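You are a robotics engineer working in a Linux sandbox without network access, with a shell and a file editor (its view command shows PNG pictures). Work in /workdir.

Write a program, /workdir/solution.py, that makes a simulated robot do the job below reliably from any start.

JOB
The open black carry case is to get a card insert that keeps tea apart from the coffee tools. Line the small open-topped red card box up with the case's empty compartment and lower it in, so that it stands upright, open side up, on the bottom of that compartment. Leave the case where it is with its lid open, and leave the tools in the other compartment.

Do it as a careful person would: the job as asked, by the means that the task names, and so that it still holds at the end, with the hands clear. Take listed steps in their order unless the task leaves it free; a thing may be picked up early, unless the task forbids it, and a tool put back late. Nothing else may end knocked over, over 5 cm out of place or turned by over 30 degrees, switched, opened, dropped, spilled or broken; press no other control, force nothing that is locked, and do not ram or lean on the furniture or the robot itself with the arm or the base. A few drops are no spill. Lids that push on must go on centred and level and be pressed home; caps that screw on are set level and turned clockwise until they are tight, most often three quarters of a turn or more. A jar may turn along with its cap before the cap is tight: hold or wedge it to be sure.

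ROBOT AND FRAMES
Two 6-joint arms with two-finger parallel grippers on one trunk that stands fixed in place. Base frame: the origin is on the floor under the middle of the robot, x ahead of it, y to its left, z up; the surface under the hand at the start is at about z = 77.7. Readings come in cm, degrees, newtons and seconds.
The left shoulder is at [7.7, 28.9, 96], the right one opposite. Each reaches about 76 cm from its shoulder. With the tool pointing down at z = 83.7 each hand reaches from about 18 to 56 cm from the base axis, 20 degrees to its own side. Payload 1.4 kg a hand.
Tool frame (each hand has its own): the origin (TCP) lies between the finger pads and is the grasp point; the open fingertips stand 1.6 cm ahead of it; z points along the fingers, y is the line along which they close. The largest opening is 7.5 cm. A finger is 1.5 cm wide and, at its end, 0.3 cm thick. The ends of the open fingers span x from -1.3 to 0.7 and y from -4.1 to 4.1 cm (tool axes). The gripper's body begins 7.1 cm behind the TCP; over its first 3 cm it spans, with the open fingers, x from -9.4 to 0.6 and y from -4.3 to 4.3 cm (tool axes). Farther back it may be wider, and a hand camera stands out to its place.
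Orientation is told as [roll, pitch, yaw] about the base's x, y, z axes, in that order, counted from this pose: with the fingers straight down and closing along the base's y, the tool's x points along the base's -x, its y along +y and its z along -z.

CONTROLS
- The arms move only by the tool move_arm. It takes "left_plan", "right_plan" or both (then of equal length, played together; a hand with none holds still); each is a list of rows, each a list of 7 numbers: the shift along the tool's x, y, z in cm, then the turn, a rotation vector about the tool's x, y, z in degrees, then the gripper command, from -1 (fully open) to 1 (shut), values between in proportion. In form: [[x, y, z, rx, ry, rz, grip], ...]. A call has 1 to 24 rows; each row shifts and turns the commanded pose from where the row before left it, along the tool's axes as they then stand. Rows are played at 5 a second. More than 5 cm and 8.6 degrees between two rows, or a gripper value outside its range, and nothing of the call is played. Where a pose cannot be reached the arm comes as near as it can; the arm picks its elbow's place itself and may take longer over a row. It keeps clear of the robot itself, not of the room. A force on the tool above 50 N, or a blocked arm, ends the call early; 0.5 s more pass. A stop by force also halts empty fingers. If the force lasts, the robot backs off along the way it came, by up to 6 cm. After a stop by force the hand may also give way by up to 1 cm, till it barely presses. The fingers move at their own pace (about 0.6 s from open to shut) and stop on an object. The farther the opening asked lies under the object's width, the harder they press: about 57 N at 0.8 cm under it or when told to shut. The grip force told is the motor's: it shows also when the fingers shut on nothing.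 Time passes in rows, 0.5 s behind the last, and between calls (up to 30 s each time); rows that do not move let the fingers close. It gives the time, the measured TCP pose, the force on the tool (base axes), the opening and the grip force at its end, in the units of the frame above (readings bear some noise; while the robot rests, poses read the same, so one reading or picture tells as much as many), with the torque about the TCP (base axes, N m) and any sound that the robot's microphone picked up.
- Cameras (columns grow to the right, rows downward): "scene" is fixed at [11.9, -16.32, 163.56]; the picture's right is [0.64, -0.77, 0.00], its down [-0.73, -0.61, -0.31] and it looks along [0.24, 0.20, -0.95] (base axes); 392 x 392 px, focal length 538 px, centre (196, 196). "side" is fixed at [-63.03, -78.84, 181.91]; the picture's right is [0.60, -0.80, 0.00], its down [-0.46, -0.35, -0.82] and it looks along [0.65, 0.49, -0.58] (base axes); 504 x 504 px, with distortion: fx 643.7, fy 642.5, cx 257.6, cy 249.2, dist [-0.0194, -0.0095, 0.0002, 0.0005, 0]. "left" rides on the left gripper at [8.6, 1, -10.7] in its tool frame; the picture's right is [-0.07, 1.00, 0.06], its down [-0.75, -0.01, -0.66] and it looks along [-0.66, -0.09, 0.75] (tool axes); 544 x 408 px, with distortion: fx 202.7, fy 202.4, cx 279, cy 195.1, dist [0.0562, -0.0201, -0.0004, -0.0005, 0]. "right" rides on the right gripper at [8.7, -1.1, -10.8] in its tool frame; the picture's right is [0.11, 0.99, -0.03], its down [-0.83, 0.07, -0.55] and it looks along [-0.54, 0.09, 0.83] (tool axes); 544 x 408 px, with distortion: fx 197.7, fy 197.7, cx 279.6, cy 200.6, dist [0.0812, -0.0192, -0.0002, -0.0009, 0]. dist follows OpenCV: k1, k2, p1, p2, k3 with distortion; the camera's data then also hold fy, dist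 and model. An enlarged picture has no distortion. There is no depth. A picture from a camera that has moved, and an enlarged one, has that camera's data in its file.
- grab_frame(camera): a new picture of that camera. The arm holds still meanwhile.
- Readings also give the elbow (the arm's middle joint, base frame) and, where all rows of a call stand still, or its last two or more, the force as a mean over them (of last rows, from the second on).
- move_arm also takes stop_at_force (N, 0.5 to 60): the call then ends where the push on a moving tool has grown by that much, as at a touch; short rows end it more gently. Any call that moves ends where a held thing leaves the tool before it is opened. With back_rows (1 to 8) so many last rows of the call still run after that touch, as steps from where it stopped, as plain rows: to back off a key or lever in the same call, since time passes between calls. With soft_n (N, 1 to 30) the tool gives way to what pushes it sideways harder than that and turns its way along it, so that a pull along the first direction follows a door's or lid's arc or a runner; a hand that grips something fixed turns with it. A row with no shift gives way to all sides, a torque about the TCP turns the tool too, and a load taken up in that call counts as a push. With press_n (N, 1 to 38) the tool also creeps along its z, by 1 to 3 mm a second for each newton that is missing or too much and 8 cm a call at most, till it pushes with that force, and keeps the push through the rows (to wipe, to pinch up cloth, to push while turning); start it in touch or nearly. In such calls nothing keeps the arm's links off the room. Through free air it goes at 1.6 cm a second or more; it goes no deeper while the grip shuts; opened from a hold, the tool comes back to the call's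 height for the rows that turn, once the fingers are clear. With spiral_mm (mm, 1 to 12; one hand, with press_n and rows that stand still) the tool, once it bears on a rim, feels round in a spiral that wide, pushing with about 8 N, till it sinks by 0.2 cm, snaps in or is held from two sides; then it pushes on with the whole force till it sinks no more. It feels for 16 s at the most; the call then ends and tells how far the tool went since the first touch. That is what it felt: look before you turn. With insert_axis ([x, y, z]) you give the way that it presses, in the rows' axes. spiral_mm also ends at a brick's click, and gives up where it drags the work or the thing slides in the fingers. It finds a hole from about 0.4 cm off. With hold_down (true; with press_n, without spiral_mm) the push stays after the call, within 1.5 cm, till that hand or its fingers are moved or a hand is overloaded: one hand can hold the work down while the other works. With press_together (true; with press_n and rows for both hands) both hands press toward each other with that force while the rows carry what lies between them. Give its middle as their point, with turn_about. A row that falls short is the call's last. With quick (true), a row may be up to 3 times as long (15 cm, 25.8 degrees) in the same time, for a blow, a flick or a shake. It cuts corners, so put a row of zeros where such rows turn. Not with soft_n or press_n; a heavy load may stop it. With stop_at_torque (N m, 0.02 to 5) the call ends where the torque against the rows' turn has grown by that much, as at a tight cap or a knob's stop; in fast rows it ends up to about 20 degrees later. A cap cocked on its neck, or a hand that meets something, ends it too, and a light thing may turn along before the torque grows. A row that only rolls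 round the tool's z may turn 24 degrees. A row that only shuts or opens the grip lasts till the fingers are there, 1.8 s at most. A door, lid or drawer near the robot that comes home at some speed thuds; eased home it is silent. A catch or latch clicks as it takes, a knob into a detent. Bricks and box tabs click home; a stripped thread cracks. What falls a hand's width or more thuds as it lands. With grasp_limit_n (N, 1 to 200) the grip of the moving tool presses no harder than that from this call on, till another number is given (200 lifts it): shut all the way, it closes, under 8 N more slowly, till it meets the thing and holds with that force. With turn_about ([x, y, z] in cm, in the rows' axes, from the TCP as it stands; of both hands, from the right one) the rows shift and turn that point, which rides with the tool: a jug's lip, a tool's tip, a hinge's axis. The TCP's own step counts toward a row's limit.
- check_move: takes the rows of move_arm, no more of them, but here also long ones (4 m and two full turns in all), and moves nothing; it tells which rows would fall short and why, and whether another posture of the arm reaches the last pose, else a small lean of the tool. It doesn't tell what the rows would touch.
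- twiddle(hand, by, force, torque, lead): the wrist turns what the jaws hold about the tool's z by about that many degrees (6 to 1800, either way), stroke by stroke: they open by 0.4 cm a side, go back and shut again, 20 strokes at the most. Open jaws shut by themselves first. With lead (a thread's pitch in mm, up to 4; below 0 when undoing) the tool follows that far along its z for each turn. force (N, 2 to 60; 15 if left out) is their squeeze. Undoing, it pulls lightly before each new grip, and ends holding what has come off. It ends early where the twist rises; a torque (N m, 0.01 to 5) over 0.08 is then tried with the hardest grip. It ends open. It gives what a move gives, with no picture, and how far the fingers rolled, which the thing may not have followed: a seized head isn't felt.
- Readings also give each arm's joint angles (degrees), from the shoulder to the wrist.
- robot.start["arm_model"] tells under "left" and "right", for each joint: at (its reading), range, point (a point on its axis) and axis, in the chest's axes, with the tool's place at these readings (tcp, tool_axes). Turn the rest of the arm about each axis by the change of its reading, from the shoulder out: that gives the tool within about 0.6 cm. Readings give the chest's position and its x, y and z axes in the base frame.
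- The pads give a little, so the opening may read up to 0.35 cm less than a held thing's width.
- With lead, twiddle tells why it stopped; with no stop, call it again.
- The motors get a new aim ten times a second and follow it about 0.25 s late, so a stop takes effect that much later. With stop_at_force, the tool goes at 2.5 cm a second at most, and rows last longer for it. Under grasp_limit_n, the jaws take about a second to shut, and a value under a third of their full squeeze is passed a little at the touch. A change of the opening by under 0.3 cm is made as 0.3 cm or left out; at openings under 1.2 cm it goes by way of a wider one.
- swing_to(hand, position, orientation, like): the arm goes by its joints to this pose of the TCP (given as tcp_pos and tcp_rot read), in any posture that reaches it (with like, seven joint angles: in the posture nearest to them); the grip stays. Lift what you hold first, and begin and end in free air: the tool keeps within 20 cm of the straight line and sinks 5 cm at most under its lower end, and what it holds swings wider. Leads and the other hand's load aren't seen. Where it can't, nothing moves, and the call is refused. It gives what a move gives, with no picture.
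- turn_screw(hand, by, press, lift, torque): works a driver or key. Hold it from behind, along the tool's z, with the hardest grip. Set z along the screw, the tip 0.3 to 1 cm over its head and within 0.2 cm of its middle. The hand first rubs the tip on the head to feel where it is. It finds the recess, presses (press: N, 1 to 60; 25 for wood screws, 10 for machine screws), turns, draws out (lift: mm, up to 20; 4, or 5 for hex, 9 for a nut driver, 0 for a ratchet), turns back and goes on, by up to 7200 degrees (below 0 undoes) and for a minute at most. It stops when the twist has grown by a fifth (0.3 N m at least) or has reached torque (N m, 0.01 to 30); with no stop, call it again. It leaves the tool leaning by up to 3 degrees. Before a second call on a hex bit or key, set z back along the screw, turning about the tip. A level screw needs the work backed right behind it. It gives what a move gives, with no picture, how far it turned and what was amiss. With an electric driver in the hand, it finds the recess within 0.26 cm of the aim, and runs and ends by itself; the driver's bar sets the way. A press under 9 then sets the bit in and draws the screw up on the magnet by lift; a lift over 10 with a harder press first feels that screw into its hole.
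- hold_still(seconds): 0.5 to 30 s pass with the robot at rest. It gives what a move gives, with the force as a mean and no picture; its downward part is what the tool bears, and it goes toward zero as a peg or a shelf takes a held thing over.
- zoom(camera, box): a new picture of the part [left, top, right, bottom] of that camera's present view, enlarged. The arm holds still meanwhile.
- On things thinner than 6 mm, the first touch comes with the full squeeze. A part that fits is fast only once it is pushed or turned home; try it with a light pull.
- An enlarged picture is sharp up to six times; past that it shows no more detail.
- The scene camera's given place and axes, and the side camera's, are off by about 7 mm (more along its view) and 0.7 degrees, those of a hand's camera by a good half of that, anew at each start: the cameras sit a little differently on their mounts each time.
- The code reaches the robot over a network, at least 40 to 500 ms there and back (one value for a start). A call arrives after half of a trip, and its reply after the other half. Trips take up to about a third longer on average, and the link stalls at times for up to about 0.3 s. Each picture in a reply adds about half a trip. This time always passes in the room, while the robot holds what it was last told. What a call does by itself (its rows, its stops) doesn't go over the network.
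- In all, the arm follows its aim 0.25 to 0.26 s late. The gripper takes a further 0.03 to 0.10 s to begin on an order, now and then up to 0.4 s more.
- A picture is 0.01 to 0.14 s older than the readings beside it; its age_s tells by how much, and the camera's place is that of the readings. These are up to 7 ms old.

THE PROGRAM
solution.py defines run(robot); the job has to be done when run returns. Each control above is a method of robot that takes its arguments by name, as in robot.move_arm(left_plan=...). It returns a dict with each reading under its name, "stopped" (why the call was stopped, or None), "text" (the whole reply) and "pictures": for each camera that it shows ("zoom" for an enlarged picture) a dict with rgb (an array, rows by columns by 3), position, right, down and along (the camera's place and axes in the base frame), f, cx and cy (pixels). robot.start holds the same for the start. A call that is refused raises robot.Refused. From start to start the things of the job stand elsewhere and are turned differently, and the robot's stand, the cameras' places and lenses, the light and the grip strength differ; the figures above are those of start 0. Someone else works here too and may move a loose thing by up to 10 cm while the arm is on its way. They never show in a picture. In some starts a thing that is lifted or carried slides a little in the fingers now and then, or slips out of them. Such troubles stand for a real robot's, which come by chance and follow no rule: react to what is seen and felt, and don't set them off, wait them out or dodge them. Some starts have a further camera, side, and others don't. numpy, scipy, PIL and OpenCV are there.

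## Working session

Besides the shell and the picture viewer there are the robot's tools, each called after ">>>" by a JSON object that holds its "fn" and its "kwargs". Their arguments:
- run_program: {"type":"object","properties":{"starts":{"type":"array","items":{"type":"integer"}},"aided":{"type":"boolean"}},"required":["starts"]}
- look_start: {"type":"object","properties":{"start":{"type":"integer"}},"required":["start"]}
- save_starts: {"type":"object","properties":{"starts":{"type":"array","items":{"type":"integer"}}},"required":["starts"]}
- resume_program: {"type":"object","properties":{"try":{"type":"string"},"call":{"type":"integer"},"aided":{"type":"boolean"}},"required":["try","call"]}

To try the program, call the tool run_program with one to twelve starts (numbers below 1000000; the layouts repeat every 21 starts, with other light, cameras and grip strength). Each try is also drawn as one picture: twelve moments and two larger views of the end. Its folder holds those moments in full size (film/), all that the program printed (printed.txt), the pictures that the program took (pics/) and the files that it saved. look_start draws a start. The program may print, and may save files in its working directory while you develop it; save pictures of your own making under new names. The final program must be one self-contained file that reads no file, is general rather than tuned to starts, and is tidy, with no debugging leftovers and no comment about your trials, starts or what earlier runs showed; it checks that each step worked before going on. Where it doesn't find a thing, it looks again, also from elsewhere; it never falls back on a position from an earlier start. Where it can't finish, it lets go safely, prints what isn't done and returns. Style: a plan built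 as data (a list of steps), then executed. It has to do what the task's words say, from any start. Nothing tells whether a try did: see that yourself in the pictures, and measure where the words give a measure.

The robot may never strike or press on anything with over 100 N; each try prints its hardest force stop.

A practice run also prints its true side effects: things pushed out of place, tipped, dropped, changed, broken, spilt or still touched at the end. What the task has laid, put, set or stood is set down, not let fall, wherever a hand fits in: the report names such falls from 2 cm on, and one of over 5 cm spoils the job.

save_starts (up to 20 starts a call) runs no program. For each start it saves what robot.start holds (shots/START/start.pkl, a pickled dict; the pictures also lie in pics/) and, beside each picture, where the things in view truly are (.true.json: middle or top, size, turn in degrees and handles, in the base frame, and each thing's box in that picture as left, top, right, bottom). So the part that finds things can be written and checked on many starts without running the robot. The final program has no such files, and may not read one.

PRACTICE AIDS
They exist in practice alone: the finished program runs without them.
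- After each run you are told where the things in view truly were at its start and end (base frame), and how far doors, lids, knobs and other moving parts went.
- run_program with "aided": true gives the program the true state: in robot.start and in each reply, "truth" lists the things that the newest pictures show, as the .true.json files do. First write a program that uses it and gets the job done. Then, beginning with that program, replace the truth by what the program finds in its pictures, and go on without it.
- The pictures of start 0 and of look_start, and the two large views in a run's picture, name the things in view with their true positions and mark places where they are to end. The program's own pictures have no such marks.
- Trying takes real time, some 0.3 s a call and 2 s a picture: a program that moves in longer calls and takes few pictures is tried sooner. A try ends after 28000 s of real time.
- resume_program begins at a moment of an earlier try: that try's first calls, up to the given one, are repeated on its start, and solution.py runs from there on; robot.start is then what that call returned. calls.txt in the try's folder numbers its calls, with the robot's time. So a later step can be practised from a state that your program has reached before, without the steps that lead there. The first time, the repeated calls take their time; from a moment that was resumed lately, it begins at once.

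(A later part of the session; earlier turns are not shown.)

>>> {"fn": "run_program", "kwargs": {"starts": [200,201,202,203,204,205,206,207,208,209,210]}}

```text
start 200: the program ran to its end; ended at 106 s after 67 calls; force stops 0; side effects: none; picture: runs/021_start200/film.png
truly, at the start (base frame, cm): tea box middle [49.0, -11.9, 75.8], turned -89.0 degrees; carry case right compartment top [54.2, 9.4, 72.8], turned -75.0 degrees; zip slider middle [38.5, 24.7, 76.4], slid to 22.54 (shut 0.0, open 22.5); coffee scoop middle [46.6, 22.6, 73.9], turned -67.0 degrees; carry case middle [52.2, 16.7, 74.5], turned -75.0 degrees; golden syrup bottle flip lid middle [47.0, -36.4, 88.1], turned to -0.0 degrees (shut 0.0, open 150.0); dosing funnel middle [53.5, 25.1, 74.4], turned -72.0 degrees; golden syrup bottle middle [47.0, -36.4, 79.8], turned -153.0 degrees; case lid middle [67.4, 20.8, 86.3], turned to 105.0 degrees (shut 0.0, open 105.0); glass carafe middle [54.4, -46.2, 80.3], turned -143.0 degrees; tamping mat middle [49.5, -65.8, 72.2], turned -100.0 degrees; coffee tamper middle [51.0, -67.1, 74.3], turned -90.0 degrees; long spoon middle [49.7, -60.1, 72.6], turned -50.0 degrees; coffee leveller middle [48.2, -71.6, 74.2], turned -90.0 degrees
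truly, at the end (base frame, cm): tea box middle [54.9, 9.2, 76.6], turned 15.0 degrees; carry case right compartment top [54.2, 9.4, 72.8], turned -75.0 degrees; golden syrup bottle flip lid middle [47.0, -36.4, 88.1], turned to -0.0 degrees (shut 0.0, open 150.0); zip slider middle [38.5, 24.7, 76.4], slid to 22.54 (shut 0.0, open 22.5); golden syrup bottle middle [47.0, -36.4, 79.8], turned -153.0 degrees; coffee scoop middle [46.6, 22.6, 73.9], turned -67.0 degrees
truly, parts that move: zip slider slides from 0 (shut) to 225 (open) mm: 225.4 at the start, 225.4 to 225.4 on the way, 225.4 at the end; golden syrup bottle flip lid turns from 0 (shut) to 150 (open) degrees: -0 at the start, -0 to -0 on the way, -0 at the end; case lid turns from 0 (shut) to 105 (open) degrees: 105 at the start, 105 to 105 on the way, 105 at the end; press piston slides from -1 (shut) to 84 (open) mm: -0 at the start, -0 to -0 on the way, -0 at the end; press lever turns from 0 (shut) to 110 (open) degrees: -0 at the start, -0 to -0 on the way, -0 at the end; mill crank turns from 0 (shut) to 360 (open) degrees: -0 at the start, -0 to -0 on the way, -0 at the end
Done: the box stands upright in the empty compartment.

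start 201: the program ran to its end; ended at 112 s after 68 calls; force stops 0; side effects: none; picture: runs/021_start201/film.png
truly, at the start (base frame, cm): tea box middle [51.6, -14.4, 76.5], turned -115.0 degrees; carry case right compartment top [61.0, 7.2, 73.5], turned -5.0 degrees; dosing funnel middle [46.0, 12.0, 75.1], turned -3.0 degrees; coffee scoop middle [46.0, 4.7, 74.6], turned 2.0 degrees; case lid middle [54.9, 23.6, 86.9], turned to 105.0 degrees (shut 0.0, open 105.0); zip slider middle [41.2, -2.1, 77.0], slid to 22.51 (shut 0.0, open 22.5); carry case middle [53.4, 7.9, 75.2], turned -5.0 degrees; tumbler middle [52.9, -37.0, 77.3], turned 168.0 degrees; press lever middle [69.9, -36.5, 96.6], turned to -0.0 degrees (shut 0.0, open 110.0); press piston middle [73.7, -30.6, 89.3], slid to -0.0 (shut -0.1, open 8.3); brew cylinder middle [73.5, -30.9, 88.0], turned -123.0 degrees; filter basket middle [73.1, -28.5, 84.0], turned 108.0 degrees; lever espresso press middle [71.3, -34.4, 86.0], turned -124.0 degrees; cut glass bowl middle [71.6, -33.3, 76.4], turned -101.0 degrees; glass carafe middle [50.2, -54.1, 81.0], turned -142.0 degrees; rubber cup pad middle [72.1, -34.0, 73.5], turned -130.0 degrees
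truly, at the end (base frame, cm): tea box middle [60.8, 7.3, 77.2], turned -94.0 degrees; carry case right compartment top [61.0, 7.2, 73.5], turned -5.0 degrees; case lid middle [54.9, 23.6, 86.9], turned to 105.0 degrees (shut 0.0, open 105.0); tumbler middle [52.9, -37.0, 77.3], turned 168.0 degrees; dosing funnel middle [46.0, 12.0, 75.1], turned -3.0 degrees
truly, parts that move: case lid turns from 0 (shut) to 105 (open) degrees: 105 at the start, 105 to 105 on the way, 105 at the end; zip slider slides from 0 (shut) to 225 (open) mm: 225.1 at the start, 225.1 to 225.1 on the way, 225.1 at the end; press lever turns from 0 (shut) to 110 (open) degrees: -0 at the start, -0 to -0 on the way, -0 at the end; press piston slides from -1 (shut) to 83 (open) mm: -0 at the start, -0 to -0 on the way, -0 at the end; mill crank turns from 0 (shut) to 360 (open) degrees: -0 at the start, -0 to -0 on the way, -0 at the end; dial turns from 0 (shut) to 355 (open) degrees: 0 at the start, 0 to 0 on the way, 0 at the end
Done: the box stands upright in the empty compartment.

start 202: the program ran to its end; ended at 251 s after 124 calls; force stops 0; side effects: none; picture: runs/021_start202/film.png
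truly, at the start (base frame, cm): tea box middle [42.5, -7.9, 73.4], turned -59.0 degrees; carry case right compartment top [44.0, 9.7, 70.5], turned -95.0 degrees; zip slider middle [34.8, 28.6, 74.0], slid to 21.58 (shut 0.0, open 21.6); coffee scoop middle [41.4, 24.1, 71.6], turned -87.0 degrees; dosing funnel middle [48.4, 24.1, 72.0], turned -92.0 degrees; carry case middle [44.6, 17.0, 72.2], turned -95.0 degrees; case lid middle [59.6, 15.7, 83.5], turned to 105.0 degrees (shut 0.0, open 105.0); orange marmalade jar middle [35.6, 50.0, 74.6], turned -93.0 degrees; dial middle [60.4, 45.5, 74.2], turned to 0.0 degrees (shut 0.0, open 355.0); kitchen timer middle [60.4, 45.5, 71.4], turned -20.0 degrees; sponge middle [54.5, 54.8, 71.3]; press lever middle [69.5, -26.3, 92.7], turned to -0.0 degrees (shut 0.0, open 110.0); press piston middle [71.5, -19.9, 85.7], slid to -0.0 (shut -0.1, open 8.0); brew cylinder middle [71.4, -20.2, 84.5], turned -108.0 degrees; filter basket middle [70.3, -18.1, 80.6], turned 124.0 degrees
truly, at the end (base frame, cm): tea box middle [44.2, 9.7, 74.2], turned -4.0 degrees; carry case right compartment top [44.0, 9.7, 70.5], turned -95.0 degrees; zip slider middle [34.8, 28.6, 74.0], slid to 21.58 (shut 0.0, open 21.6); lid middle [35.6, 50.0, 79.0], turned -93.0 degrees; coffee scoop middle [41.4, 24.1, 71.6], turned -87.0 degrees; orange marmalade jar middle [35.6, 50.0, 74.6], turned -93.0 degrees; case lid middle [59.6, 15.7, 83.5], turned to 105.0 degrees (shut 0.0, open 105.0); dosing funnel middle [48.5, 24.1, 72.0], turned -92.0 degrees
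truly, parts that move: zip slider slides from 0 (shut) to 216 (open) mm: 215.8 at the start, 215.8 to 215.8 on the way, 215.8 at the end; case lid turns from 0 (shut) to 105 (open) degrees: 105 at the start, 105 to 105 on the way, 105 at the end; dial turns from 0 (shut) to 355 (open) degrees: 0 at the start, 0 to 0 on the way, 0 at the end; press lever turns from 0 (shut) to 110 (open) degrees: -0 at the start, -0 to -0 on the way, -0 at the end; press piston slides from -1 (shut) to 80 (open) mm: -0 at the start, -0 to -0 on the way, -0 at the end; mill crank turns from 0 (shut) to 360 (open) degrees: -0 at the start, -0 to -0 on the way, -0 at the end
Could not get a firm hold: the box has slid in the fingers.
Could not get a firm hold: the box has slid in the fingers.
Done: the box stands upright in the empty compartment.

start 203: the program ran to its end; ended at 93 s after 63 calls; force stops 0; side effects: none; picture: runs/021_start203/film.png
truly, at the start (base frame, cm): tea box middle [37.0, -6.9, 76.9], turned -116.0 degrees; carry case right compartment top [61.4, 18.3, 73.9], turned 12.0 degrees; case lid middle [50.8, 32.0, 87.4], turned to 105.0 degrees (shut 0.0, open 105.0); dosing funnel middle [45.7, 18.4, 75.5], turned 14.0 degrees; zip slider middle [45.3, 3.5, 77.5], slid to 22.46 (shut 0.0, open 22.5); coffee scoop middle [47.8, 11.4, 74.9], turned 19.0 degrees; carry case middle [54.0, 16.7, 75.6], turned 12.0 degrees; steel milk jug middle [59.1, -8.9, 78.3], turned 53.0 degrees; dial middle [61.8, 39.7, 77.8], turned to 0.0 degrees (shut 0.0, open 355.0); press piston middle [67.2, -25.1, 89.7], slid to -0.0 (shut -0.1, open 8.3); press lever middle [63.7, -31.2, 97.0], turned to -0.0 degrees (shut 0.0, open 110.0); brew cylinder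 middle [67.0, -25.4, 88.4], turned -120.0 degrees; filter basket middle [66.4, -23.0, 84.4], turned 112.0 degrees; kitchen timer middle [61.8, 39.7, 74.8], turned -111.0 degrees; cut glass bowl middle [63.7, -28.2, 76.9], turned -74.0 degrees; lever espresso press middle [65.0, -29.0, 86.4], turned -121.0 degrees
truly, at the end (base frame, cm): tea box middle [61.7, 18.2, 77.7], turned -77.0 degrees; carry case right compartment top [61.4, 18.3, 73.9], turned 12.0 degrees; case lid middle [50.8, 32.0, 87.4], turned to 105.0 degrees (shut 0.0, open 105.0); press lever middle [63.7, -31.2, 97.0], turned to -0.0 degrees (shut 0.0, open 110.0); dosing funnel middle [45.7, 18.4, 75.5], turned 14.0 degrees; glass carafe middle [50.4, -48.7, 81.4], turned -98.0 degrees; coffee scoop middle [47.8, 11.4, 74.9], turned 19.0 degrees
truly, parts that move: case lid turns from 0 (shut) to 105 (open) degrees: 105 at the start, 105 to 105 on the way, 105 at the end; zip slider slides from 0 (shut) to 225 (open) mm: 224.6 at the start, 224.6 to 224.6 on the way, 224.6 at the end; dial turns from 0 (shut) to 355 (open) degrees: 0 at the start, 0 to 0 on the way, 0 at the end; press piston slides from -1 (shut) to 83 (open) mm: -0 at the start, -0 to -0 on the way, -0 at the end; press lever turns from 0 (shut) to 110 (open) degrees: -0 at the start, -0 to -0 on the way, -0 at the end; mill crank turns from 0 (shut) to 360 (open) degrees: -0 at the start, -0 to -0 on the way, -0 at the end
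Done: the box stands upright in the empty compartment.

start 204: the program ran to its end; ended at 80 s after 60 calls; force stops 0; side effects: none; picture: runs/021_start204/film.png
truly, at the start (base frame, cm): tea box middle [46.3, -2.4, 81.1], turned 164.0 degrees; carry case right compartment top [44.0, 14.7, 77.9], turned -98.0 degrees; carry case middle [45.2, 22.7, 79.7], turned -98.0 degrees; zip slider middle [35.2, 36.2, 81.7], slid to 24.01 (shut 0.0, open 24.0); coffee scoop middle [42.2, 30.8, 79.0], turned -91.0 degrees; dosing funnel middle [50.0, 30.3, 79.6], turned -96.0 degrees; case lid middle [61.8, 20.2, 92.3], turned to 105.0 degrees (shut 0.0, open 105.0); glass carafe middle [57.5, -51.1, 85.9], turned -64.0 degrees; lid middle [54.3, -20.1, 97.8], turned 44.0 degrees; long life milk carton middle [54.3, -20.1, 87.5], turned 44.0 degrees; tamping mat middle [47.9, -73.7, 77.2], turned -96.0 degrees; long spoon middle [47.6, -67.4, 77.7], turned -46.0 degrees; press lever middle [70.1, -31.6, 102.5], turned to -0.0 degrees (shut 0.0, open 110.0); lid middle [40.3, 55.5, 87.3], turned 126.0 degrees; coffee tamper middle [49.7, -75.5, 79.6], turned -86.0 degrees
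truly, at the end (base frame, cm): tea box middle [44.1, 14.9, 81.9], turned 172.0 degrees; carry case right compartment top [44.0, 14.7, 77.9], turned -98.0 degrees; lid middle [54.3, -20.1, 97.8], turned 44.0 degrees; zip slider middle [35.2, 36.2, 81.7], slid to 24.01 (shut 0.0, open 24.0); coffee scoop middle [42.2, 30.8, 79.0], turned -91.0 degrees; long life milk carton middle [54.3, -20.1, 87.5], turned 44.0 degrees; carry case middle [45.2, 22.7, 79.7], turned -98.0 degrees; lid middle [40.3, 55.5, 87.3], turned 126.0 degrees; dosing funnel middle [50.0, 30.3, 79.6], turned -96.0 degrees; case lid middle [61.8, 20.2, 92.3], turned to 105.0 degrees (shut 0.0, open 105.0); orange marmalade jar middle [40.3, 55.5, 82.4], turned 126.0 degrees; press lever middle [70.1, -31.6, 102.5], turned to -0.0 degrees (shut 0.0, open 110.0)
truly, parts that move: zip slider slides from 0 (shut) to 240 (open) mm: 240.1 at the start, 240.1 to 240.1 on the way, 240.1 at the end; case lid turns from 0 (shut) to 105 (open) degrees: 105 at the start, 105 to 105 on the way, 105 at the end; press lever turns from 0 (shut) to 110 (open) degrees: -0 at the start, -0 to -0 on the way, -0 at the end; mill crank turns from 0 (shut) to 360 (open) degrees: -0 at the start, -0 to -0 on the way, -0 at the end; press piston slides from -1 (shut) to 89 (open) mm: -0 at the start, -0 to -0 on the way, -0 at the end; dial turns from 0 (shut) to 355 (open) degrees: 0 at the start, 0 to 0 on the way, 0 at the end
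Done: the box stands upright in the empty compartment.

start 205: the program ran to its end; ended at 320 s after 130 calls; force stops 0; side effects: tea box tipped; case was pushed out of place; tea box was dropped, not set down; picture: runs/021_start205/film.png
truly, at the start (base frame, cm): tea box middle [52.2, -9.3, 82.6], turned -176.0 degrees; carry case right compartment top [60.6, 13.3, 79.3], turned -103.0 degrees; zip slider middle [53.7, 35.7, 83.2], slid to 24.12 (shut 0.0, open 24.1); carry case middle [62.5, 21.2, 81.2], turned -103.0 degrees; coffee scoop middle [60.3, 29.6, 80.6], turned -96.0 degrees; dosing funnel middle [68.0, 28.4, 81.2], turned -101.0 degrees
truly, at the end (base frame, cm): tea box middle [63.4, 24.3, 82.8], turned 161.0 degrees; glass carafe middle [55.3, -51.2, 87.4], turned -126.0 degrees
truly, parts that move: zip slider slides from 0 (shut) to 241 (open) mm: 241.2 at the start, 241.2 to 241.2 on the way, 241.2 at the end; golden syrup bottle flip lid turns from 0 (shut) to 150 (open) degrees: -0 at the start, -0 to -0 on the way, -0 at the end; case lid turns from 0 (shut) to 105 (open) degrees: 105 at the start, 105 to 105 on the way, 105 at the end; press piston slides from -1 (shut) to 89 (open) mm: -0 at the start, -0 to -0 on the way, -0 at the end; press lever turns from 0 (shut) to 110 (open) degrees: -0 at the start, -0 to -0 on the way, -0 at the end; dial turns from 0 (shut) to 355 (open) degrees: 0 at the start, 0 to 0 on the way, 0 at the end
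Could not carry the box over: the case is not where it was.
Could not lift the box: the case is not where it was.
Could not put the box back: something holds the left hand back.
Could not carry the box over: stopped in row 5 (left hand): the held thing left the tool; the commanded pose is now the measured one.
Could not find the box: it shows from nowhere.
Could not find the box: it shows from nowhere.
Could not find the box: it shows from nowhere.
Could not find the box: it shows from nowhere.
Could not find the box: it shows from nowhere.
Not done: the box does not stand in the empty compartment.

start 206: the program ran to its end; ended at 160 s after 79 calls; force stops 0; side effects: none; picture: runs/021_start206/film.png
truly, at the start (base frame, cm): tea box middle [39.0, 3.6, 83.7], turned -56.0 degrees; carry case right compartment top [50.0, 30.2, 80.5], turned 0.0 degrees; zip slider middle [29.7, 18.1, 84.4], slid to 24.35 (shut 0.0, open 24.3); coffee scoop middle [34.1, 25.9, 81.6], turned 8.0 degrees; dosing funnel middle [33.5, 33.8, 82.3], turned 3.0 degrees; carry case middle [41.9, 30.2, 82.3], turned 0.0 degrees; case lid middle [41.8, 47.1, 95.1], turned to 105.0 degrees (shut 0.0, open 105.0); washing-up liquid middle [54.1, -18.1, 91.5], turned 82.0 degrees; glass carafe middle [45.7, -59.3, 88.6], turned -34.0 degrees; press lever middle [67.9, -29.3, 105.5], turned to -0.0 degrees (shut 0.0, open 110.0); press piston middle [71.0, -22.3, 97.6], slid to -0.0 (shut -0.1, open 9.0); kitchen timer middle [56.1, 51.0, 81.5], turned -87.0 degrees; brew cylinder middle [70.9, -22.7, 96.2], turned -114.0 degrees; filter basket middle [70.0, -20.2, 91.9], turned 118.0 degrees; cut glass bowl middle [68.9, -24.9, 83.7], turned -83.0 degrees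; rubber cup pad middle [69.6, -25.5, 80.6], turned -111.0 degrees
truly, at the end (base frame, cm): tea box middle [49.8, 30.1, 84.6], turned -90.0 degrees; carry case right compartment top [50.1, 30.2, 80.5], turned 0.0 degrees; case lid middle [41.9, 47.1, 95.1], turned to 105.0 degrees (shut 0.0, open 105.0); zip slider middle [29.7, 18.1, 84.4], slid to 24.35 (shut 0.0, open 24.3); dosing funnel middle [33.5, 33.8, 82.3], turned 3.0 degrees; coffee scoop middle [34.1, 25.9, 81.6], turned 8.0 degrees; carry case middle [41.9, 30.2, 82.3], turned 0.0 degrees; washing-up liquid middle [54.1, -18.1, 91.5], turned 82.0 degrees; press lever middle [67.9, -29.3, 105.5], turned to -0.0 degrees (shut 0.0, open 110.0); glass carafe middle [45.7, -59.3, 88.6], turned -34.0 degrees
truly, parts that move: zip slider slides from 0 (shut) to 243 (open) mm: 243.5 at the start, 243.5 to 243.5 on the way, 243.5 at the end; case lid turns from 0 (shut) to 105 (open) degrees: 105 at the start, 105 to 105 on the way, 105 at the end; press lever turns from 0 (shut) to 110 (open) degrees: -0 at the start, -0 to -0 on the way, -0 at the end; press piston slides from -1 (shut) to 90 (open) mm: -0 at the start, -0 to -0 on the way, -0 at the end; mill crank turns from 0 (shut) to 360 (open) degrees: -0 at the start, -0 to -0 on the way, -0 at the end
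Could not line the fingers up with a wall of the box: the box is not where it was.
Done: the box stands upright in the empty compartment.

start 207: the program ran to its end; ended at 143 s after 86 calls; force stops 0; side effects: none; picture: runs/021_start207/film.png
truly, at the start (base frame, cm): tea box middle [37.2, -9.7, 73.6], turned -53.0 degrees; carry case right compartment top [53.9, 16.5, 70.7], turned 3.0 degrees; zip slider middle [36.4, 4.9, 74.2], slid to 21.57 (shut 0.0, open 21.6); lid middle [56.7, -9.9, 88.7], turned -85.0 degrees; case lid middle [45.9, 31.2, 83.7], turned to 105.0 degrees (shut 0.0, open 105.0); long life milk carton middle [56.7, -9.9, 79.4], turned -85.0 degrees; coffee scoop middle [40.0, 12.0, 71.7], turned 10.0 degrees; dosing funnel middle [39.1, 19.0, 72.2], turned 5.0 degrees; carry case middle [46.7, 16.1, 72.4], turned 3.0 degrees; press lever middle [65.4, -26.6, 92.9], turned to -0.0 degrees (shut 0.0, open 110.0); press piston middle [68.3, -20.5, 85.9], slid to -0.0 (shut -0.1, open 8.0); brew cylinder middle [68.1, -20.8, 84.7], turned -116.0 degrees; filter basket middle [67.4, -18.5, 80.8], turned 116.0 degrees; lever espresso press middle [66.5, -24.4, 82.7], turned -116.0 degrees; cut glass bowl middle [67.4, -20.5, 73.6], turned -87.0 degrees; rubber cup pad middle [68.0, -21.1, 70.8], turned -116.0 degrees
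truly, at the end (base frame, cm): tea box middle [53.7, 16.6, 74.4], turned 94.0 degrees; carry case right compartment top [53.9, 16.5, 70.7], turned 3.0 degrees; case lid middle [45.9, 31.2, 83.7], turned to 105.0 degrees (shut 0.0, open 105.0); lid middle [56.7, -9.9, 88.7], turned -85.0 degrees; dosing funnel middle [39.1, 19.0, 72.2], turned 5.0 degrees; press lever middle [65.4, -26.6, 92.9], turned to -0.0 degrees (shut 0.0, open 110.0); coffee scoop middle [40.0, 12.0, 71.7], turned 10.0 degrees
truly, parts that move: zip slider slides from 0 (shut) to 216 (open) mm: 215.7 at the start, 215.7 to 215.7 on the way, 215.7 at the end; case lid turns from 0 (shut) to 105 (open) degrees: 105 at the start, 105 to 105 on the way, 105 at the end; press lever turns from 0 (shut) to 110 (open) degrees: -0 at the start, -0 to -0 on the way, -0 at the end; press piston slides from -1 (shut) to 80 (open) mm: -0 at the start, -0 to -0 on the way, -0 at the end; dial turns from 0 (shut) to 355 (open) degrees: 0 at the start, 0 to 0 on the way, 0 at the end
Could not lift the box: stopped in row 2 (left hand): the held thing left the tool; the commanded pose is now the measured one.
Done: the box stands upright in the empty compartment.

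start 208: the program ran to its end; ended at 429 s after 217 calls; force stops 0; side effects: case was pushed out of place; picture: runs/021_start208/film.png
truly, at the start (base frame, cm): tea box middle [51.9, -13.7, 82.2], turned -145.0 degrees; carry case right compartment top [67.1, 7.8, 79.0], turned 3.0 degrees; glass carafe middle [55.7, -59.4, 87.0], turned -43.0 degrees; dosing funnel middle [50.7, 10.4, 80.6], turned 6.0 degrees; coffee scoop middle [51.8, 2.8, 80.1], turned 11.0 degrees; case lid middle [58.2, 23.9, 93.3], turned to 105.0 degrees (shut 0.0, open 105.0); zip slider middle [47.9, -5.2, 82.8], slid to 23.87 (shut 0.0, open 23.9); long spoon middle [50.9, -69.5, 78.9], turned -46.0 degrees; tamping mat middle [48.7, -78.2, 78.3], turned -103.0 degrees; coffee tamper middle [50.2, -79.1, 80.9], turned -93.0 degrees; carry case middle [59.1, 7.3, 80.8], turned 3.0 degrees; coffee leveller middle [46.8, -84.6, 80.4], turned -93.0 degrees; cream pot lid middle [68.4, -67.5, 82.1], turned -128.0 degrees; cream pot middle [68.4, -67.5, 80.2], turned -128.0 degrees; steel milk jug middle [56.1, 45.5, 84.1], turned 159.0 degrees
truly, at the end (base frame, cm): tea box middle [68.3, 24.8, 83.0], turned -65.0 degrees; carry case right compartment top [68.5, 24.9, 79.0], turned 25.0 degrees; case lid middle [54.4, 36.0, 93.6], turned to 101.7 degrees (shut 0.0, open 105.0); dosing funnel middle [52.3, 21.2, 80.6], turned 28.0 degrees; coffee scoop middle [56.2, 14.5, 80.0], turned 33.0 degrees; steel milk jug middle [56.1, 45.5, 84.1], turned 159.0 degrees
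truly, parts that move: case lid turns from 0 (shut) to 105 (open) degrees: 105 at the start, 101.5 to 105 on the way, 101.7 at the end; zip slider slides from 0 (shut) to 239 (open) mm: 238.7 at the start, 238.7 to 238.7 on the way, 238.7 at the end; press piston slides from -1 (shut) to 88 (open) mm: -0 at the start, -0 to -0 on the way, -0 at the end; press lever turns from 0 (shut) to 110 (open) degrees: -0 at the start, -0 to -0 on the way, -0 at the end; mill crank turns from 0 (shut) to 360 (open) degrees: -0 at the start, -0 to -0 on the way, -0 at the end; dial turns from 0 (shut) to 355 (open) degrees: 0 at the start, 0 to 0 on the way, 0 at the end
Could not pinch that wall: something holds the left hand back.
Could not get a firm hold: the box has slid in the fingers.
Could not carry the box over: the case is not where it was.
Could not lift the box: the case is not where it was.
Could not lift the box: stopped in row 4 (left hand): the held thing left the tool; the commanded pose is now the measured one.
Done: the box stands upright in the empty compartment.

start 209: the program ran to its end; ended at 90 s after 62 calls; force stops 0; side effects: none; picture: runs/021_start209/film.png
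truly, at the start (base frame, cm): tea box middle [42.2, -22.3, 73.9], turned 116.0 degrees; carry case right compartment top [47.9, 14.2, 71.1], turned 100.0 degrees; case lid middle [34.3, 4.5, 84.0], turned to 105.0 degrees (shut 0.0, open 105.0); dosing funnel middle [47.2, -0.9, 72.6], turned 102.0 degrees; carry case middle [49.2, 7.0, 72.7], turned 100.0 degrees; coffee scoop middle [54.1, 0.9, 72.2], turned 107.0 degrees; press lever middle [68.8, -36.7, 93.2], turned to -0.0 degrees (shut 0.0, open 110.0); zip slider middle [61.6, -1.8, 74.5], slid to 21.62 (shut 0.0, open 21.6); press piston middle [71.9, -30.6, 86.3], slid to -0.0 (shut -0.1, open 8.0); brew cylinder middle [71.7, -31.0, 85.0], turned -117.0 degrees; filter basket middle [71.0, -28.7, 81.1], turned 115.0 degrees; lever espresso press middle [70.0, -34.5, 83.1], turned -117.0 degrees
truly, at the end (base frame, cm): tea box middle [47.9, 14.3, 74.7], turned -170.0 degrees; carry case right compartment top [47.9, 14.2, 71.1], turned 100.0 degrees; case lid middle [34.3, 4.5, 84.0], turned to 105.0 degrees (shut 0.0, open 105.0)
truly, parts that move: case lid turns from 0 (shut) to 105 (open) degrees: 105 at the start, 105 to 105 on the way, 105 at the end; press lever turns from 0 (shut) to 110 (open) degrees: -0 at the start, -0 to -0 on the way, -0 at the end; zip slider slides from 0 (shut) to 216 (open) mm: 216.2 at the start, 216.2 to 216.2 on the way, 216.2 at the end; press piston slides from -1 (shut) to 80 (open) mm: -0 at the start, -0 to -0 on the way, -0 at the end; dial turns from 0 (shut) to 355 (open) degrees: 0 at the start, 0 to 0 on the way, 0 at the end; mill crank turns from 0 (shut) to 360 (open) degrees: -0 at the start, -0 to -0 on the way, -0 at the end
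Done: the box stands upright in the empty compartment.

start 210: the program ran to its end; ended at 328 s after 135 calls; force stops 0; side effects: tea box tipped; picture: runs/021_start210/film.png
truly, at the start (base frame, cm): tea box middle [39.4, -21.5, 81.7], turned 52.0 degrees; carry case right compartment top [40.8, 5.2, 78.5], turned -169.0 degrees; carry case middle [48.7, 6.8, 80.3], turned -169.0 degrees; case lid middle [52.0, -9.5, 92.9], turned to 105.0 degrees (shut 0.0, open 105.0); dosing funnel middle [57.5, 4.9, 80.2], turned -166.0 degrees; coffee scoop middle [55.4, 12.4, 79.6], turned -161.0 degrees; zip slider middle [58.1, 20.8, 82.3], slid to 23.93 (shut 0.0, open 23.9); press lever middle [60.5, -42.5, 103.1], turned to -0.0 degrees (shut 0.0, open 110.0); brew cylinder middle [64.5, -36.7, 94.0], turned -124.0 degrees; filter basket middle [64.1, -34.1, 89.7], turned 107.0 degrees; lever espresso press middle [62.1, -40.4, 91.8], turned -125.0 degrees; cut glass bowl middle [63.8, -36.3, 81.8], turned -97.0 degrees; rubber cup pad middle [64.4, -37.1, 78.6], turned -125.0 degrees; glass carafe middle [37.2, -63.8, 86.5], turned -62.0 degrees; dial middle [66.7, 32.8, 82.6], turned to 0.0 degrees (shut 0.0, open 355.0); kitchen timer middle [66.7, 32.8, 79.5], turned -110.0 degrees
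truly, at the end (base frame, cm): tea box middle [32.2, -25.6, 81.1], turned 45.0 degrees; carry case right compartment top [40.8, 5.2, 78.5], turned -169.0 degrees; case lid middle [52.0, -9.5, 92.9], turned to 105.0 degrees (shut 0.0, open 105.0); press lever middle [60.5, -42.5, 103.1], turned to -0.0 degrees (shut 0.0, open 110.0); press piston middle [64.8, -36.4, 95.3], slid to -0.0 (shut -0.1, open 8.9); brew cylinder middle [64.5, -36.7, 94.0], turned -124.0 degrees; zip slider middle [58.1, 20.8, 82.3], slid to 23.93 (shut 0.0, open 23.9); filter basket middle [64.1, -34.1, 89.7], turned 107.0 degrees; carry case middle [48.7, 6.8, 80.3], turned -169.0 degrees
truly, parts that move: case lid turns from 0 (shut) to 105 (open) degrees: 105 at the start, 105 to 105 on the way, 105 at the end; zip slider slides from 0 (shut) to 239 (open) mm: 239.3 at the start, 239.3 to 239.3 on the way, 239.3 at the end; press lever turns from 0 (shut) to 110 (open) degrees: -0 at the start, -0 to -0 on the way, -0 at the end; dial turns from 0 (shut) to 355 (open) degrees: 0 at the start, 0 to 0 on the way, 0 at the end; press piston slides from -1 (shut) to 89 (open) mm: -0 at the start, -0 to -0 on the way, -0 at the end
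Could not carry the box over: stopped in row 7 (right hand): the held thing left the tool; the commanded pose is now the measured one.
Could not lift the box: the box is not where it was.
Could not find the box: it shows from nowhere.
Could not find the box: it shows from nowhere.
Could not find the box: it shows from nowhere.
Could not find the box: it shows from nowhere.
Could not find the box: it shows from nowhere.
Could not find the box: it shows from nowhere.
Not done: the box does not stand in the empty compartment.
```

```bash
cd /workdir && ls && wc -l src/*.py && cat src/e_job.py
```

```text
build.sh
dev
pics
runs
shots
solution.py
src
start0
  180 src/a_geom.py
  281 src/b_room.py
  451 src/c_vision.py
  110 src/d_motion.py
  365 src/e_job.py
 1387 total


# ---------------------------------------------------------------- the job

CAMERAS = ("scene",) + HANDS
CLEAR_HEIGHT = 113.0        # the hands pass over everything on the table from here up
# Postures of the left arm, high above the table, from which its camera looks over the work.
LOOKOUTS = np.array([(-8, -22, 78, 93, 0, 22), (14, -22, 78, 93, 0, 45), (-22, -8, 66, 92, 0, 0)], float)
# The fingers shut gently, and squeeze only once they lie on the two faces of a single wall.
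FEELING_FORCE, PINCH_FORCE = 15.0, 50.0
SHUT = 0.06                 # opening of fingers that have nothing between them
LIFT = 4.0                  # of the box over the table
POISE = 3.4                 # of the hand over the grasp, when its fingertips are just over the rim
# How far the box may shift and turn between two looks: as a rule, and when something disturbs it.
STANDING_DRIFT = (0.2, 0.2, 0, 0, 0, 1.5), (1.2, 1.2, 0.3, 5, 2, 5)
HELD_DRIFT = (0.3, 0.1, 0.3, 2, 4, 2), (1, 0.3, 1, 6, 15, 6)
SURE = {"case": 55.0, "box": 9.0}      # merit from which a thing counts as found
ROUNDS = 7


class Job:
    """The steps of the job, and what they know so far."""

    def __init__(self, robot):
        self.body = Body(robot)
        self.estimate = Estimate(self.body.models)
        self.views, self.station = [], 0
        self.empty_side = self.first_spot = self.grasp = self.pinch_posture = None
        self.done = False

    # What is known

    def pose(self, part):
        return self.estimate.pose(part, self.body.postures(), self.estimate.x)[0]

    def case(self):
        return Case(self.pose("tray"), *self.estimate.x[[SIZE, LID_ANGLE]])

    def room(self, hand=None):
        other = HANDS[hand == "left"]
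        balls = self.body.arms[other].balls(self.body.posture(other), self.body.width(other)) if hand else None
        return Room(self.case(), [self.first_spot], balls)

    def held(self):
        """The box's pose in the tool's frame."""
        return inv(self.body.tool(self.grasp.hand)) @ self.pose("box")

    def holds_box(self):
        return self.estimate.holder is not None and self.body.width(self.estimate.holder) > SHUT

    def box_corners(self):
        """In the case's frame."""
        return place(inv(self.pose("tray")) @ self.pose("box"), BOX_CORNERS * self.estimate.x[SIZE])

    def box_is_over_case(self):
        return outline_distance(self.box_corners(), CASE_HALF * self.estimate.x[SIZE]).min() < 0

    def hold_will_do(self):
        """A box that hangs from the very fingertips is not to be carried far."""
        if not self.holds_box():
            return False
        return inv(self.held())[2, 3] < RIM_HEIGHT * self.estimate.x[SIZE] or self.box_is_over_case()

    def has_empty_hand_out(self):
        return self.grasp is not None and not self.holds_box()

    def box_is_seated(self):
        case, box = self.case(), self.pose("box")
        off = inv(case.seat(self.empty_side)) @ box
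        return (np.abs(off[:3, 3]) < (2.0, 3.3, 1.0)).all() and tilt_of(off) < 6 and abs(wrap(yaw_of(off), 180)) < 8

    # Looking

    def take_pictures(self):
        for hand in HANDS if self.views else ():
            way = length((self.body.posture(hand) - self.views[0].postures[hand]) * JOINT_REACH)
            self.estimate.loosen(JOINT_ERROR[hand], JOINT_DOUBT * min(way / 3, 0.2 + way / 70, 0.8))
        self.views = [View(camera, self.body.robot.grab_frame(camera=camera)["pictures"][camera], self.body)
                      for camera in CAMERAS]

    def adopt(self, estimate):
        self.estimate = estimate
        for hand, arm in self.body.arms.items():
            arm.error = estimate.x[JOINT_ERROR[hand]]

    def sees_case(self):
        estimate, merit = self.estimate.search(self.views, "case")
        if merit > SURE["case"]:
            self.adopt(estimate)
        return merit > SURE["case"]

    def sees_box(self):
        trials = []
        for rest in RESTS:
            self.estimate.forget_box(rest)
            estimate, merit = self.estimate.search(self.views, "box")
            trials.append((merit - rest.handicap, estimate))
        merit, estimate = max(trials, key=lambda trial: trial[0])
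        if merit > SURE["box"]:
            self.adopt(estimate)
        return merit > SURE["box"]

    def sees_tools(self):
        shine = {side: max(self.estimate.shine(view, side) for view in self.views) for side in (-1, 1)}
        if max(shine.values()) > 2 * min(shine.values()) + 0.01:
            self.empty_side = min(shine, key=shine.get)
        return self.empty_side is not None

    def look_round(self, sees):
        """Tries one lookout after the other, until the pictures show what is sought."""
        for _ in LOOKOUTS:
            if sees():
                return
            self.go_to_lookouts((self.station + 1) % len(LOOKOUTS))
            self.take_pictures()
            self.estimate.observe(self.views, sorted(self.estimate.known))
        raise Setback("it shows from nowhere")

    def look(self):
        """Brings the estimate up to date, provided that both things are about where they should be."""
        self.take_pictures()
        trials = []
        for handicap, drift in zip((0, 4), HELD_DRIFT if self.estimate.holder else STANDING_DRIFT):
            estimate = self.estimate.copy()
            estimate.loosen(CASE_SPOT, (0.1, 0.1, 0.3))
            estimate.loosen(BOX_POSE, drift)
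            seen, missed = estimate.observe(self.views, list(PARTS))
            trials.append((seen["box"] - handicap, estimate, seen, missed))
        _, estimate, seen, missed = max(trials, key=lambda trial: trial[0])
        for thing in PARTS:
            if missed[thing] > 3 * seen[thing] + 20:
                if thing == "case":
                    self.sees_case()
                raise Setback(f"the {thing} is not where it was")
        self.adopt(estimate)

    # Moving

    def travel(self, goal, pace=3.0, **load):
        hand = self.grasp.hand
        path, gap = plan_path(self.body.arms[hand], self.room(hand), self.body.posture(hand), goal,
                              self.body.opening[hand], **load)
        if gap < 0.5:
            raise Setback("there is no free way")
        self.body.move({hand: path[1:]}, pace)

    def guide(self, target, within):
        """Steers the hand by sight to a pose, which each look may change."""
        for _ in range(4):
            self.body.settle(self.grasp.hand, target(), 0.6 * within)
            self.look()
            off = as_six(inv(target()) @ self.body.tool(self.grasp.hand))
            if length(off[:3]) < within and length(off[3:]) < 3:
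                return
        if length(off[:3]) > 2 * within:
            raise Setback("the hand doesn't get to its place")

    def lookout(self, hand, number=0):
        side = self.body.arms[hand].side
        return LOOKOUTS[number] * (side, 1, 1, 1, side, side)

    def go_to_lookouts(self, number):
        self.station = number
        self.body.move({hand: np.linspace(self.body.posture(hand), self.lookout(hand, number), 9)[1:]
                        for hand in HANDS}, 3.5)

    def at_box(self, height):
        """The tool's pose over its grasp."""
        return self.pose("box") @ shift(height * UP) @ self.grasp.tool

    def at_target(self, height):
        """The tool's pose that holds the box over its target, as level and true as the arm allows."""
        hand, tool, size = self.grasp.hand, inv(self.held()), self.estimate.x[SIZE]
        angles = grid(*[(0, -3, 3, -7, 7, -12, 12)] * 2, (0, -4, 4))
        boxes = nudge(np.c_[0 * angles, angles])
        boxes[:, 2, 3] -= place(boxes, BOX_CORNERS * size)[..., 2].min(1)
        boxes = self.pose("tray") @ self.grasp.target @ boxes
        cost = station_cost(self.body.arms[hand], self.room(hand), boxes, tool, RELEASE_OPENING)
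        return shift(height * UP) @ boxes[np.argmin(cost + 0.3 * (angles ** 2).sum(1))] @ tool

    def clearance(self):
        """Height of the box's lowest corner over its target."""
        box = inv(self.pose("tray") @ self.grasp.target) @ self.pose("box")
        return place(box, BOX_CORNERS * self.estimate.x[SIZE])[:, 2].min()

    # Steps

    def raise_hands(self):
        away = [hand for hand in HANDS if np.abs(self.body.posture(hand) - self.lookout(hand)).max() > 5]
        if away:
            rises = {hand: max(CLEAR_HEIGHT - self.body.tool(hand)[2, 3], 0) for hand in away}
            self.body.move({hand: self.body.way_up(hand, rises[hand]) for hand in away}, 3.0)
            self.go_to_lookouts(0)

    def find_case(self):
        self.estimate.forget_box()
        self.take_pictures()
        self.look_round(self.sees_case)

    def find_box(self):
        self.look_round(self.sees_box)
        if self.first_spot is None:
            self.first_spot = self.pose("box")[:3, 3]

    def find_empty_compartment(self):
        if self.empty_side is None:
            self.look_round(self.sees_tools)
        self.done = self.box_is_seated()

    def reach_over_box(self):
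        """Also chooses the grasp, which is kept with its places in the case's frame."""
        room, box, offsets = self.room(), self.pose("box"), np.linspace(-1.6, 1.6, 5)
        seats = [room.case.seat(self.empty_side, offset) for offset in offsets]
        grasp = choose_grasp(self.body.arms, room, box, seats, offsets ** 2, stopovers_near(room, self.first_spot))
        if grasp.cost > 90:
            raise Setback("no hand can take the box where it is")
        on_case = inv(room.case.pose)
        flip = inv(box) @ grasp.source
        self.grasp = Grasp(grasp.hand, flip @ grasp.tool, on_case @ box, on_case @ grasp.target @ inv(flip), grasp.cost)
        self.body.opening[grasp.hand] = PICK_OPENING
        self.travel(self.body.posture_for(grasp.hand, self.at_box(HOVER)), box=box)
        self.look()

    def line_up_fingers(self):
        self.guide(lambda: self.at_box(POISE), 0.4)

    def pinch_wall(self):
        hand = self.grasp.hand
        self.body.settle(hand, self.at_box(0), 0.3)
        self.look()
        if length(self.at_box(0)[:3, 3] - self.body.tool(hand)[:3, 3]) > 1.3:
            raise Setback("the wall is not well between the fingers")
        for force in (FEELING_FORCE, PINCH_FORCE):
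            self.body.set_opening(hand, 0, grasp_limit_n=force)
            if not SHUT < self.body.width(hand) < 1.2:
                raise Setback("the fingers did not shut on the wall")
        self.estimate.fix_box_to(hand, self.held())
        self.pinch_posture = self.body.posture(hand)

    def lift_box(self):
        hand = self.grasp.hand
        rise = (CASE_FLOOR + HOVER if self.box_is_over_case() else LIFT) - self.box_corners()[:, 2].min()
        self.body.settle(hand, shift(max(rise, 0) * UP) @ self.body.tool(hand), 0.8)
        self.look()

    def check_hold(self):
        if not self.hold_will_do():
            raise Setback("the box has slid in the fingers")

    def carry_box(self):
        self.travel(self.body.posture_for(self.grasp.hand, self.at_target(HOVER)), 2.5, held=self.held())
        self.look()

    def line_up_box(self):
        self.guide(lambda: self.at_target(HOVER - 1.5), 0.4)

    def lower_box(self):
        """Goes down in small steps until the hand no longer follows its aim, then eases off."""
        hand, lag = self.grasp.hand, 0.0
        self.guide(lambda: self.at_target(1.8), 0.5)
        for _ in range(12):
            before = self.clearance()
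            step = np.clip(before / 2, 0.35, 0.9)
            self.body.shift_aim(hand, -step * UP)
            sunk = before - self.clearance()
            lag = lag + step - sunk if sunk < 0.5 * step else 0.0
            if self.clearance() < -1 or self.clearance() < 0.8 and lag > 0.45:
                break
        self.body.shift_aim(hand, min(lag, 0.7) * UP)
        self.look()
        if self.clearance() > 0.9:
            raise Setback("the box doesn't get to the bottom")

    def put_box_back(self):
        hand = self.grasp.hand
        tool = self.body.arms[hand].forward(self.pinch_posture)[0] @ self.estimate.hold @ inv(self.held())
        if length((tool - self.body.tool(hand))[:2, 3]) > 2.5:
            self.body.move({hand: self.body.way_up(hand, LIFT)}, 1.0)
            self.travel(self.body.posture_for(hand, shift(LIFT * UP) @ tool), 2.5, held=self.held())
        self.body.settle(hand, tool, 0.5)

    def let_go(self):
        hand = self.grasp.hand
        if self.estimate.holder:
            self.estimate.stand_box(self.pose("box"), (self.pose("tray") @ self.grasp.target)[2, 3])
        self.body.set_opening(hand, max(self.body.opening[hand], RELEASE_OPENING))
        if self.body.width(hand) < RELEASE_OPENING / 2:
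            raise Setback("the fingers don't open")

    def lift_hand(self):
        self.body.move({self.grasp.hand: self.body.way_up(self.grasp.hand, HOVER)}, 1.0)

    def withdraw(self):
        self.travel(self.lookout(self.grasp.hand), box=self.pose("box"))
        self.grasp = None

    def check_box(self):
        self.look()
        self.done = self.box_is_seated()
        if not self.done:
            raise Setback("the box does not stand in the compartment yet")

    def perform(self, plan):
        """Executes the steps in turn, until one fails or the job is done."""
        for name, step in plan:
            try:
                step(self)
            except (Setback, self.body.robot.Refused, np.linalg.LinAlgError) as setback:
                print(f"Could not {name}: {setback}.")
                return
            if self.done:
                return


FIND = [
    ("raise the hands for a clear view", Job.raise_hands),
    ("find the case", Job.find_case),
    ("find the box", Job.find_box),
    ("find the empty compartment", Job.find_empty_compartment),
    ("bring the hands back from looking round", Job.raise_hands),
]
TAKE = [
    ("bring a hand over the box", Job.reach_over_box),
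    ("line the fingers up with a wall of the box", Job.line_up_fingers),
    ("pinch that wall", Job.pinch_wall),
]
INSERT = [
    ("lift the box", Job.lift_box),
    ("get a firm hold", Job.check_hold),
    ("carry the box over", Job.carry_box),
    ("line the box up", Job.line_up_box),
    ("lower the box", Job.lower_box),
    ("let go of the box", Job.let_go),
    ("lift the hand off the box", Job.lift_hand),
    ("see that the box has stayed", Job.look),
    ("take the hand away", Job.withdraw),
    ("confirm the result", Job.check_box),
]
PUT_BACK = [
    ("put the box back", Job.put_box_back),
    ("let go of the box", Job.let_go),
]
BACK_OFF = [
    ("open the fingers", Job.let_go),
    ("lift the hand", Job.lift_hand),
    ("take the hand away", Job.withdraw),
]
PLAN = FIND + TAKE + INSERT
# After a setback, each of these plans is executed if its condition holds,
# so that a round ends with the box set down and the hand away from it.
RECOVERY = [(Job.hold_will_do, INSERT), (Job.holds_box, PUT_BACK), (Job.has_empty_hand_out, BACK_OFF)]


def run(robot):
    job = Job(robot)
    for _ in range(ROUNDS):
        if not job.holds_box():
            job.perform(PLAN)
        for applies, plan in RECOVERY:
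            if applies(job):
                job.perform(plan)
        if job.done:
            print("Done: the box stands upright in the empty compartment.")
            return
    print("Not done: the box does not stand in the empty compartment.")
```

```bash
cd /workdir && cat src/d_motion.py
```

```text
# ---------------------------------------------------------------- motion

FULL_OPENING = 7.5
LONGEST_LEAD = 0.056    # of the aim over a hand that only friction holds back, per cm of reach


class Setback(Exception):
    """A step did not work."""


class Body:
    """The robot, with its latest readings and with what each hand was last told.
    `models` are the arms as the motors take them to be, `arms` as the cameras show them."""

    def __init__(self, robot):
        self.robot, self.readings = robot, robot.start
        self.models = {hand: Arm(hand, robot.start) for hand in HANDS}
        self.arms = {hand: Arm(hand, robot.start) for hand in HANDS}
        self.aim = {hand: self.reading(hand) for hand in HANDS}
        self.opening = {hand: min(self.width(hand), FULL_OPENING) for hand in HANDS}

    def reading(self, hand):
        roll, pitch, yaw = self.readings[hand + "_tcp_rot"]
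        return shift(self.readings[hand + "_tcp_pos"]) @ turn(2, yaw) @ turn(1, pitch) @ turn(0, roll) @ turn(1, 180)

    def posture(self, hand):
        return self.models[hand].inverse(self.reading(hand))[0]

    def postures(self):
        return {hand: self.posture(hand) for hand in HANDS}

    def tool(self, hand):
        return self.arms[hand].forward(self.posture(hand))[0]

    def width(self, hand):
        return self.readings[hand + "_width"]

    def lead(self, hand):
        """How far each joint's aim lies beyond the joint."""
        return self.models[hand].inverse(self.aim[hand])[0] - self.posture(hand)

    def rows_through(self, hand, postures, pace):
        """Rows of at most `pace` cm that lead the hand's aim through the postures."""
        model, grip = self.models[hand], 1 - 2 * self.opening[hand] / FULL_OPENING
        rows, here = [], self.aim[hand]
        for pose in model.forward(np.clip(postures, model.low + 1, model.high - 1))[0]:
            way = as_six(inv(here) @ pose)
            count = int(max(length(way[:3]) / pace, length(way[3:]) / min(4 * pace, 7.5))) + 1
            marks = nudge(np.linspace(0, 1, count + 1)[:, None] * way)
            rows += [[*as_six(inv(a) @ b).tolist(), grip] for a, b in zip(marks, marks[1:])]
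            here = pose
        return rows

    def move(self, routes, pace, **options):
        """Leads each hand through its postures."""
        plans = {hand: self.rows_through(hand, postures, pace) for hand, postures in routes.items()}
        count = max(map(len, plans.values()))
        for rows in plans.values():
            rows += [[0.0] * 6 + rows[-1][6:]] * (count - len(rows))
        for first in range(0, count, 24):
            part = {hand + "_plan": rows[first:first + 24] for hand, rows in plans.items()}
            self.readings = self.robot.move_arm(**part, **options)
            if self.readings["stopped"] or "out of reach" in self.readings["text"]:
                self.aim.update({hand: self.reading(hand) for hand in plans})
                raise Setback(self.readings["stopped"] or "a pose was out of reach")
            for hand in plans:
                for row in part[hand + "_plan"]:
                    self.aim[hand] = self.aim[hand] @ nudge(np.array(row[:6]))

    def posture_for(self, hand, target):
        posture, spare = self.arms[hand].inverse(target)
        if spare < -1:
            raise Setback(f"the {hand} hand can't reach its place")
        return posture

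    def settle(self, hand, target, within=0.2, pace=1.0):
        """Goes straight to the target, and aims past it until the soft joints have got there."""
        wanted = self.posture_for(hand, target)
        lead = self.lead(hand) * (length(target[:3, 3] - self.tool(hand)[:3, 3]) < 2)
        longest = LONGEST_LEAD * length(target[:3, 3] - self.arms[hand].foot)
        for _ in range(8):
            before = self.tool(hand)[:3, 3]
            self.move({hand: [wanted + lead]}, pace)
            here = self.tool(hand)[:3, 3]
            off = as_six(inv(target) @ self.tool(hand))
            if length(off[:3]) < within and length(off[3:]) < 1.5:
                return
            stuck = length(here - before) < 0.3 * length(off[:3])
            if stuck and length((self.aim[hand] - self.reading(hand))[:3, 3]) > longest:
                break
            lead = lead + (wanted - self.posture(hand)) * (1.3 if stuck else 0.85)
        if length(off[:3]) > within + 0.7:
            raise Setback(f"something holds the {hand} hand back")

    def shift_aim(self, hand, way):
        self.move({hand: [self.models[hand].inverse(shift(way) @ self.aim[hand])[0]]}, 0.4)

    def set_opening(self, hand, opening, **options):
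        self.opening[hand] = opening
        self.move({hand: [self.posture(hand) + self.lead(hand)] * 3}, 1.0, **options)

    def way_up(self, hand, height):
        """Postures that take the fingertips straight up; the hand leans as far as the wrist needs."""
        arm, tool, swivel = self.arms[hand], self.tool(hand), self.posture(hand)[0]
        leans = turn(2, swivel) @ turn(1, -np.arange(60.0)) @ turn(2, -swivel) @ shift(-tool[:3, 3]) @ tool
        rises = np.linspace(0, height, int(height / 2) + 2)[1:]
        postures = arm.inverse(shift(tool[:3, 3] + rises[:, None] * UP)[:, None] @ leans)[0]
        return postures[np.arange(len(rises)), (postures[..., 3] < arm.high[3] - 3).argmax(1)]
```

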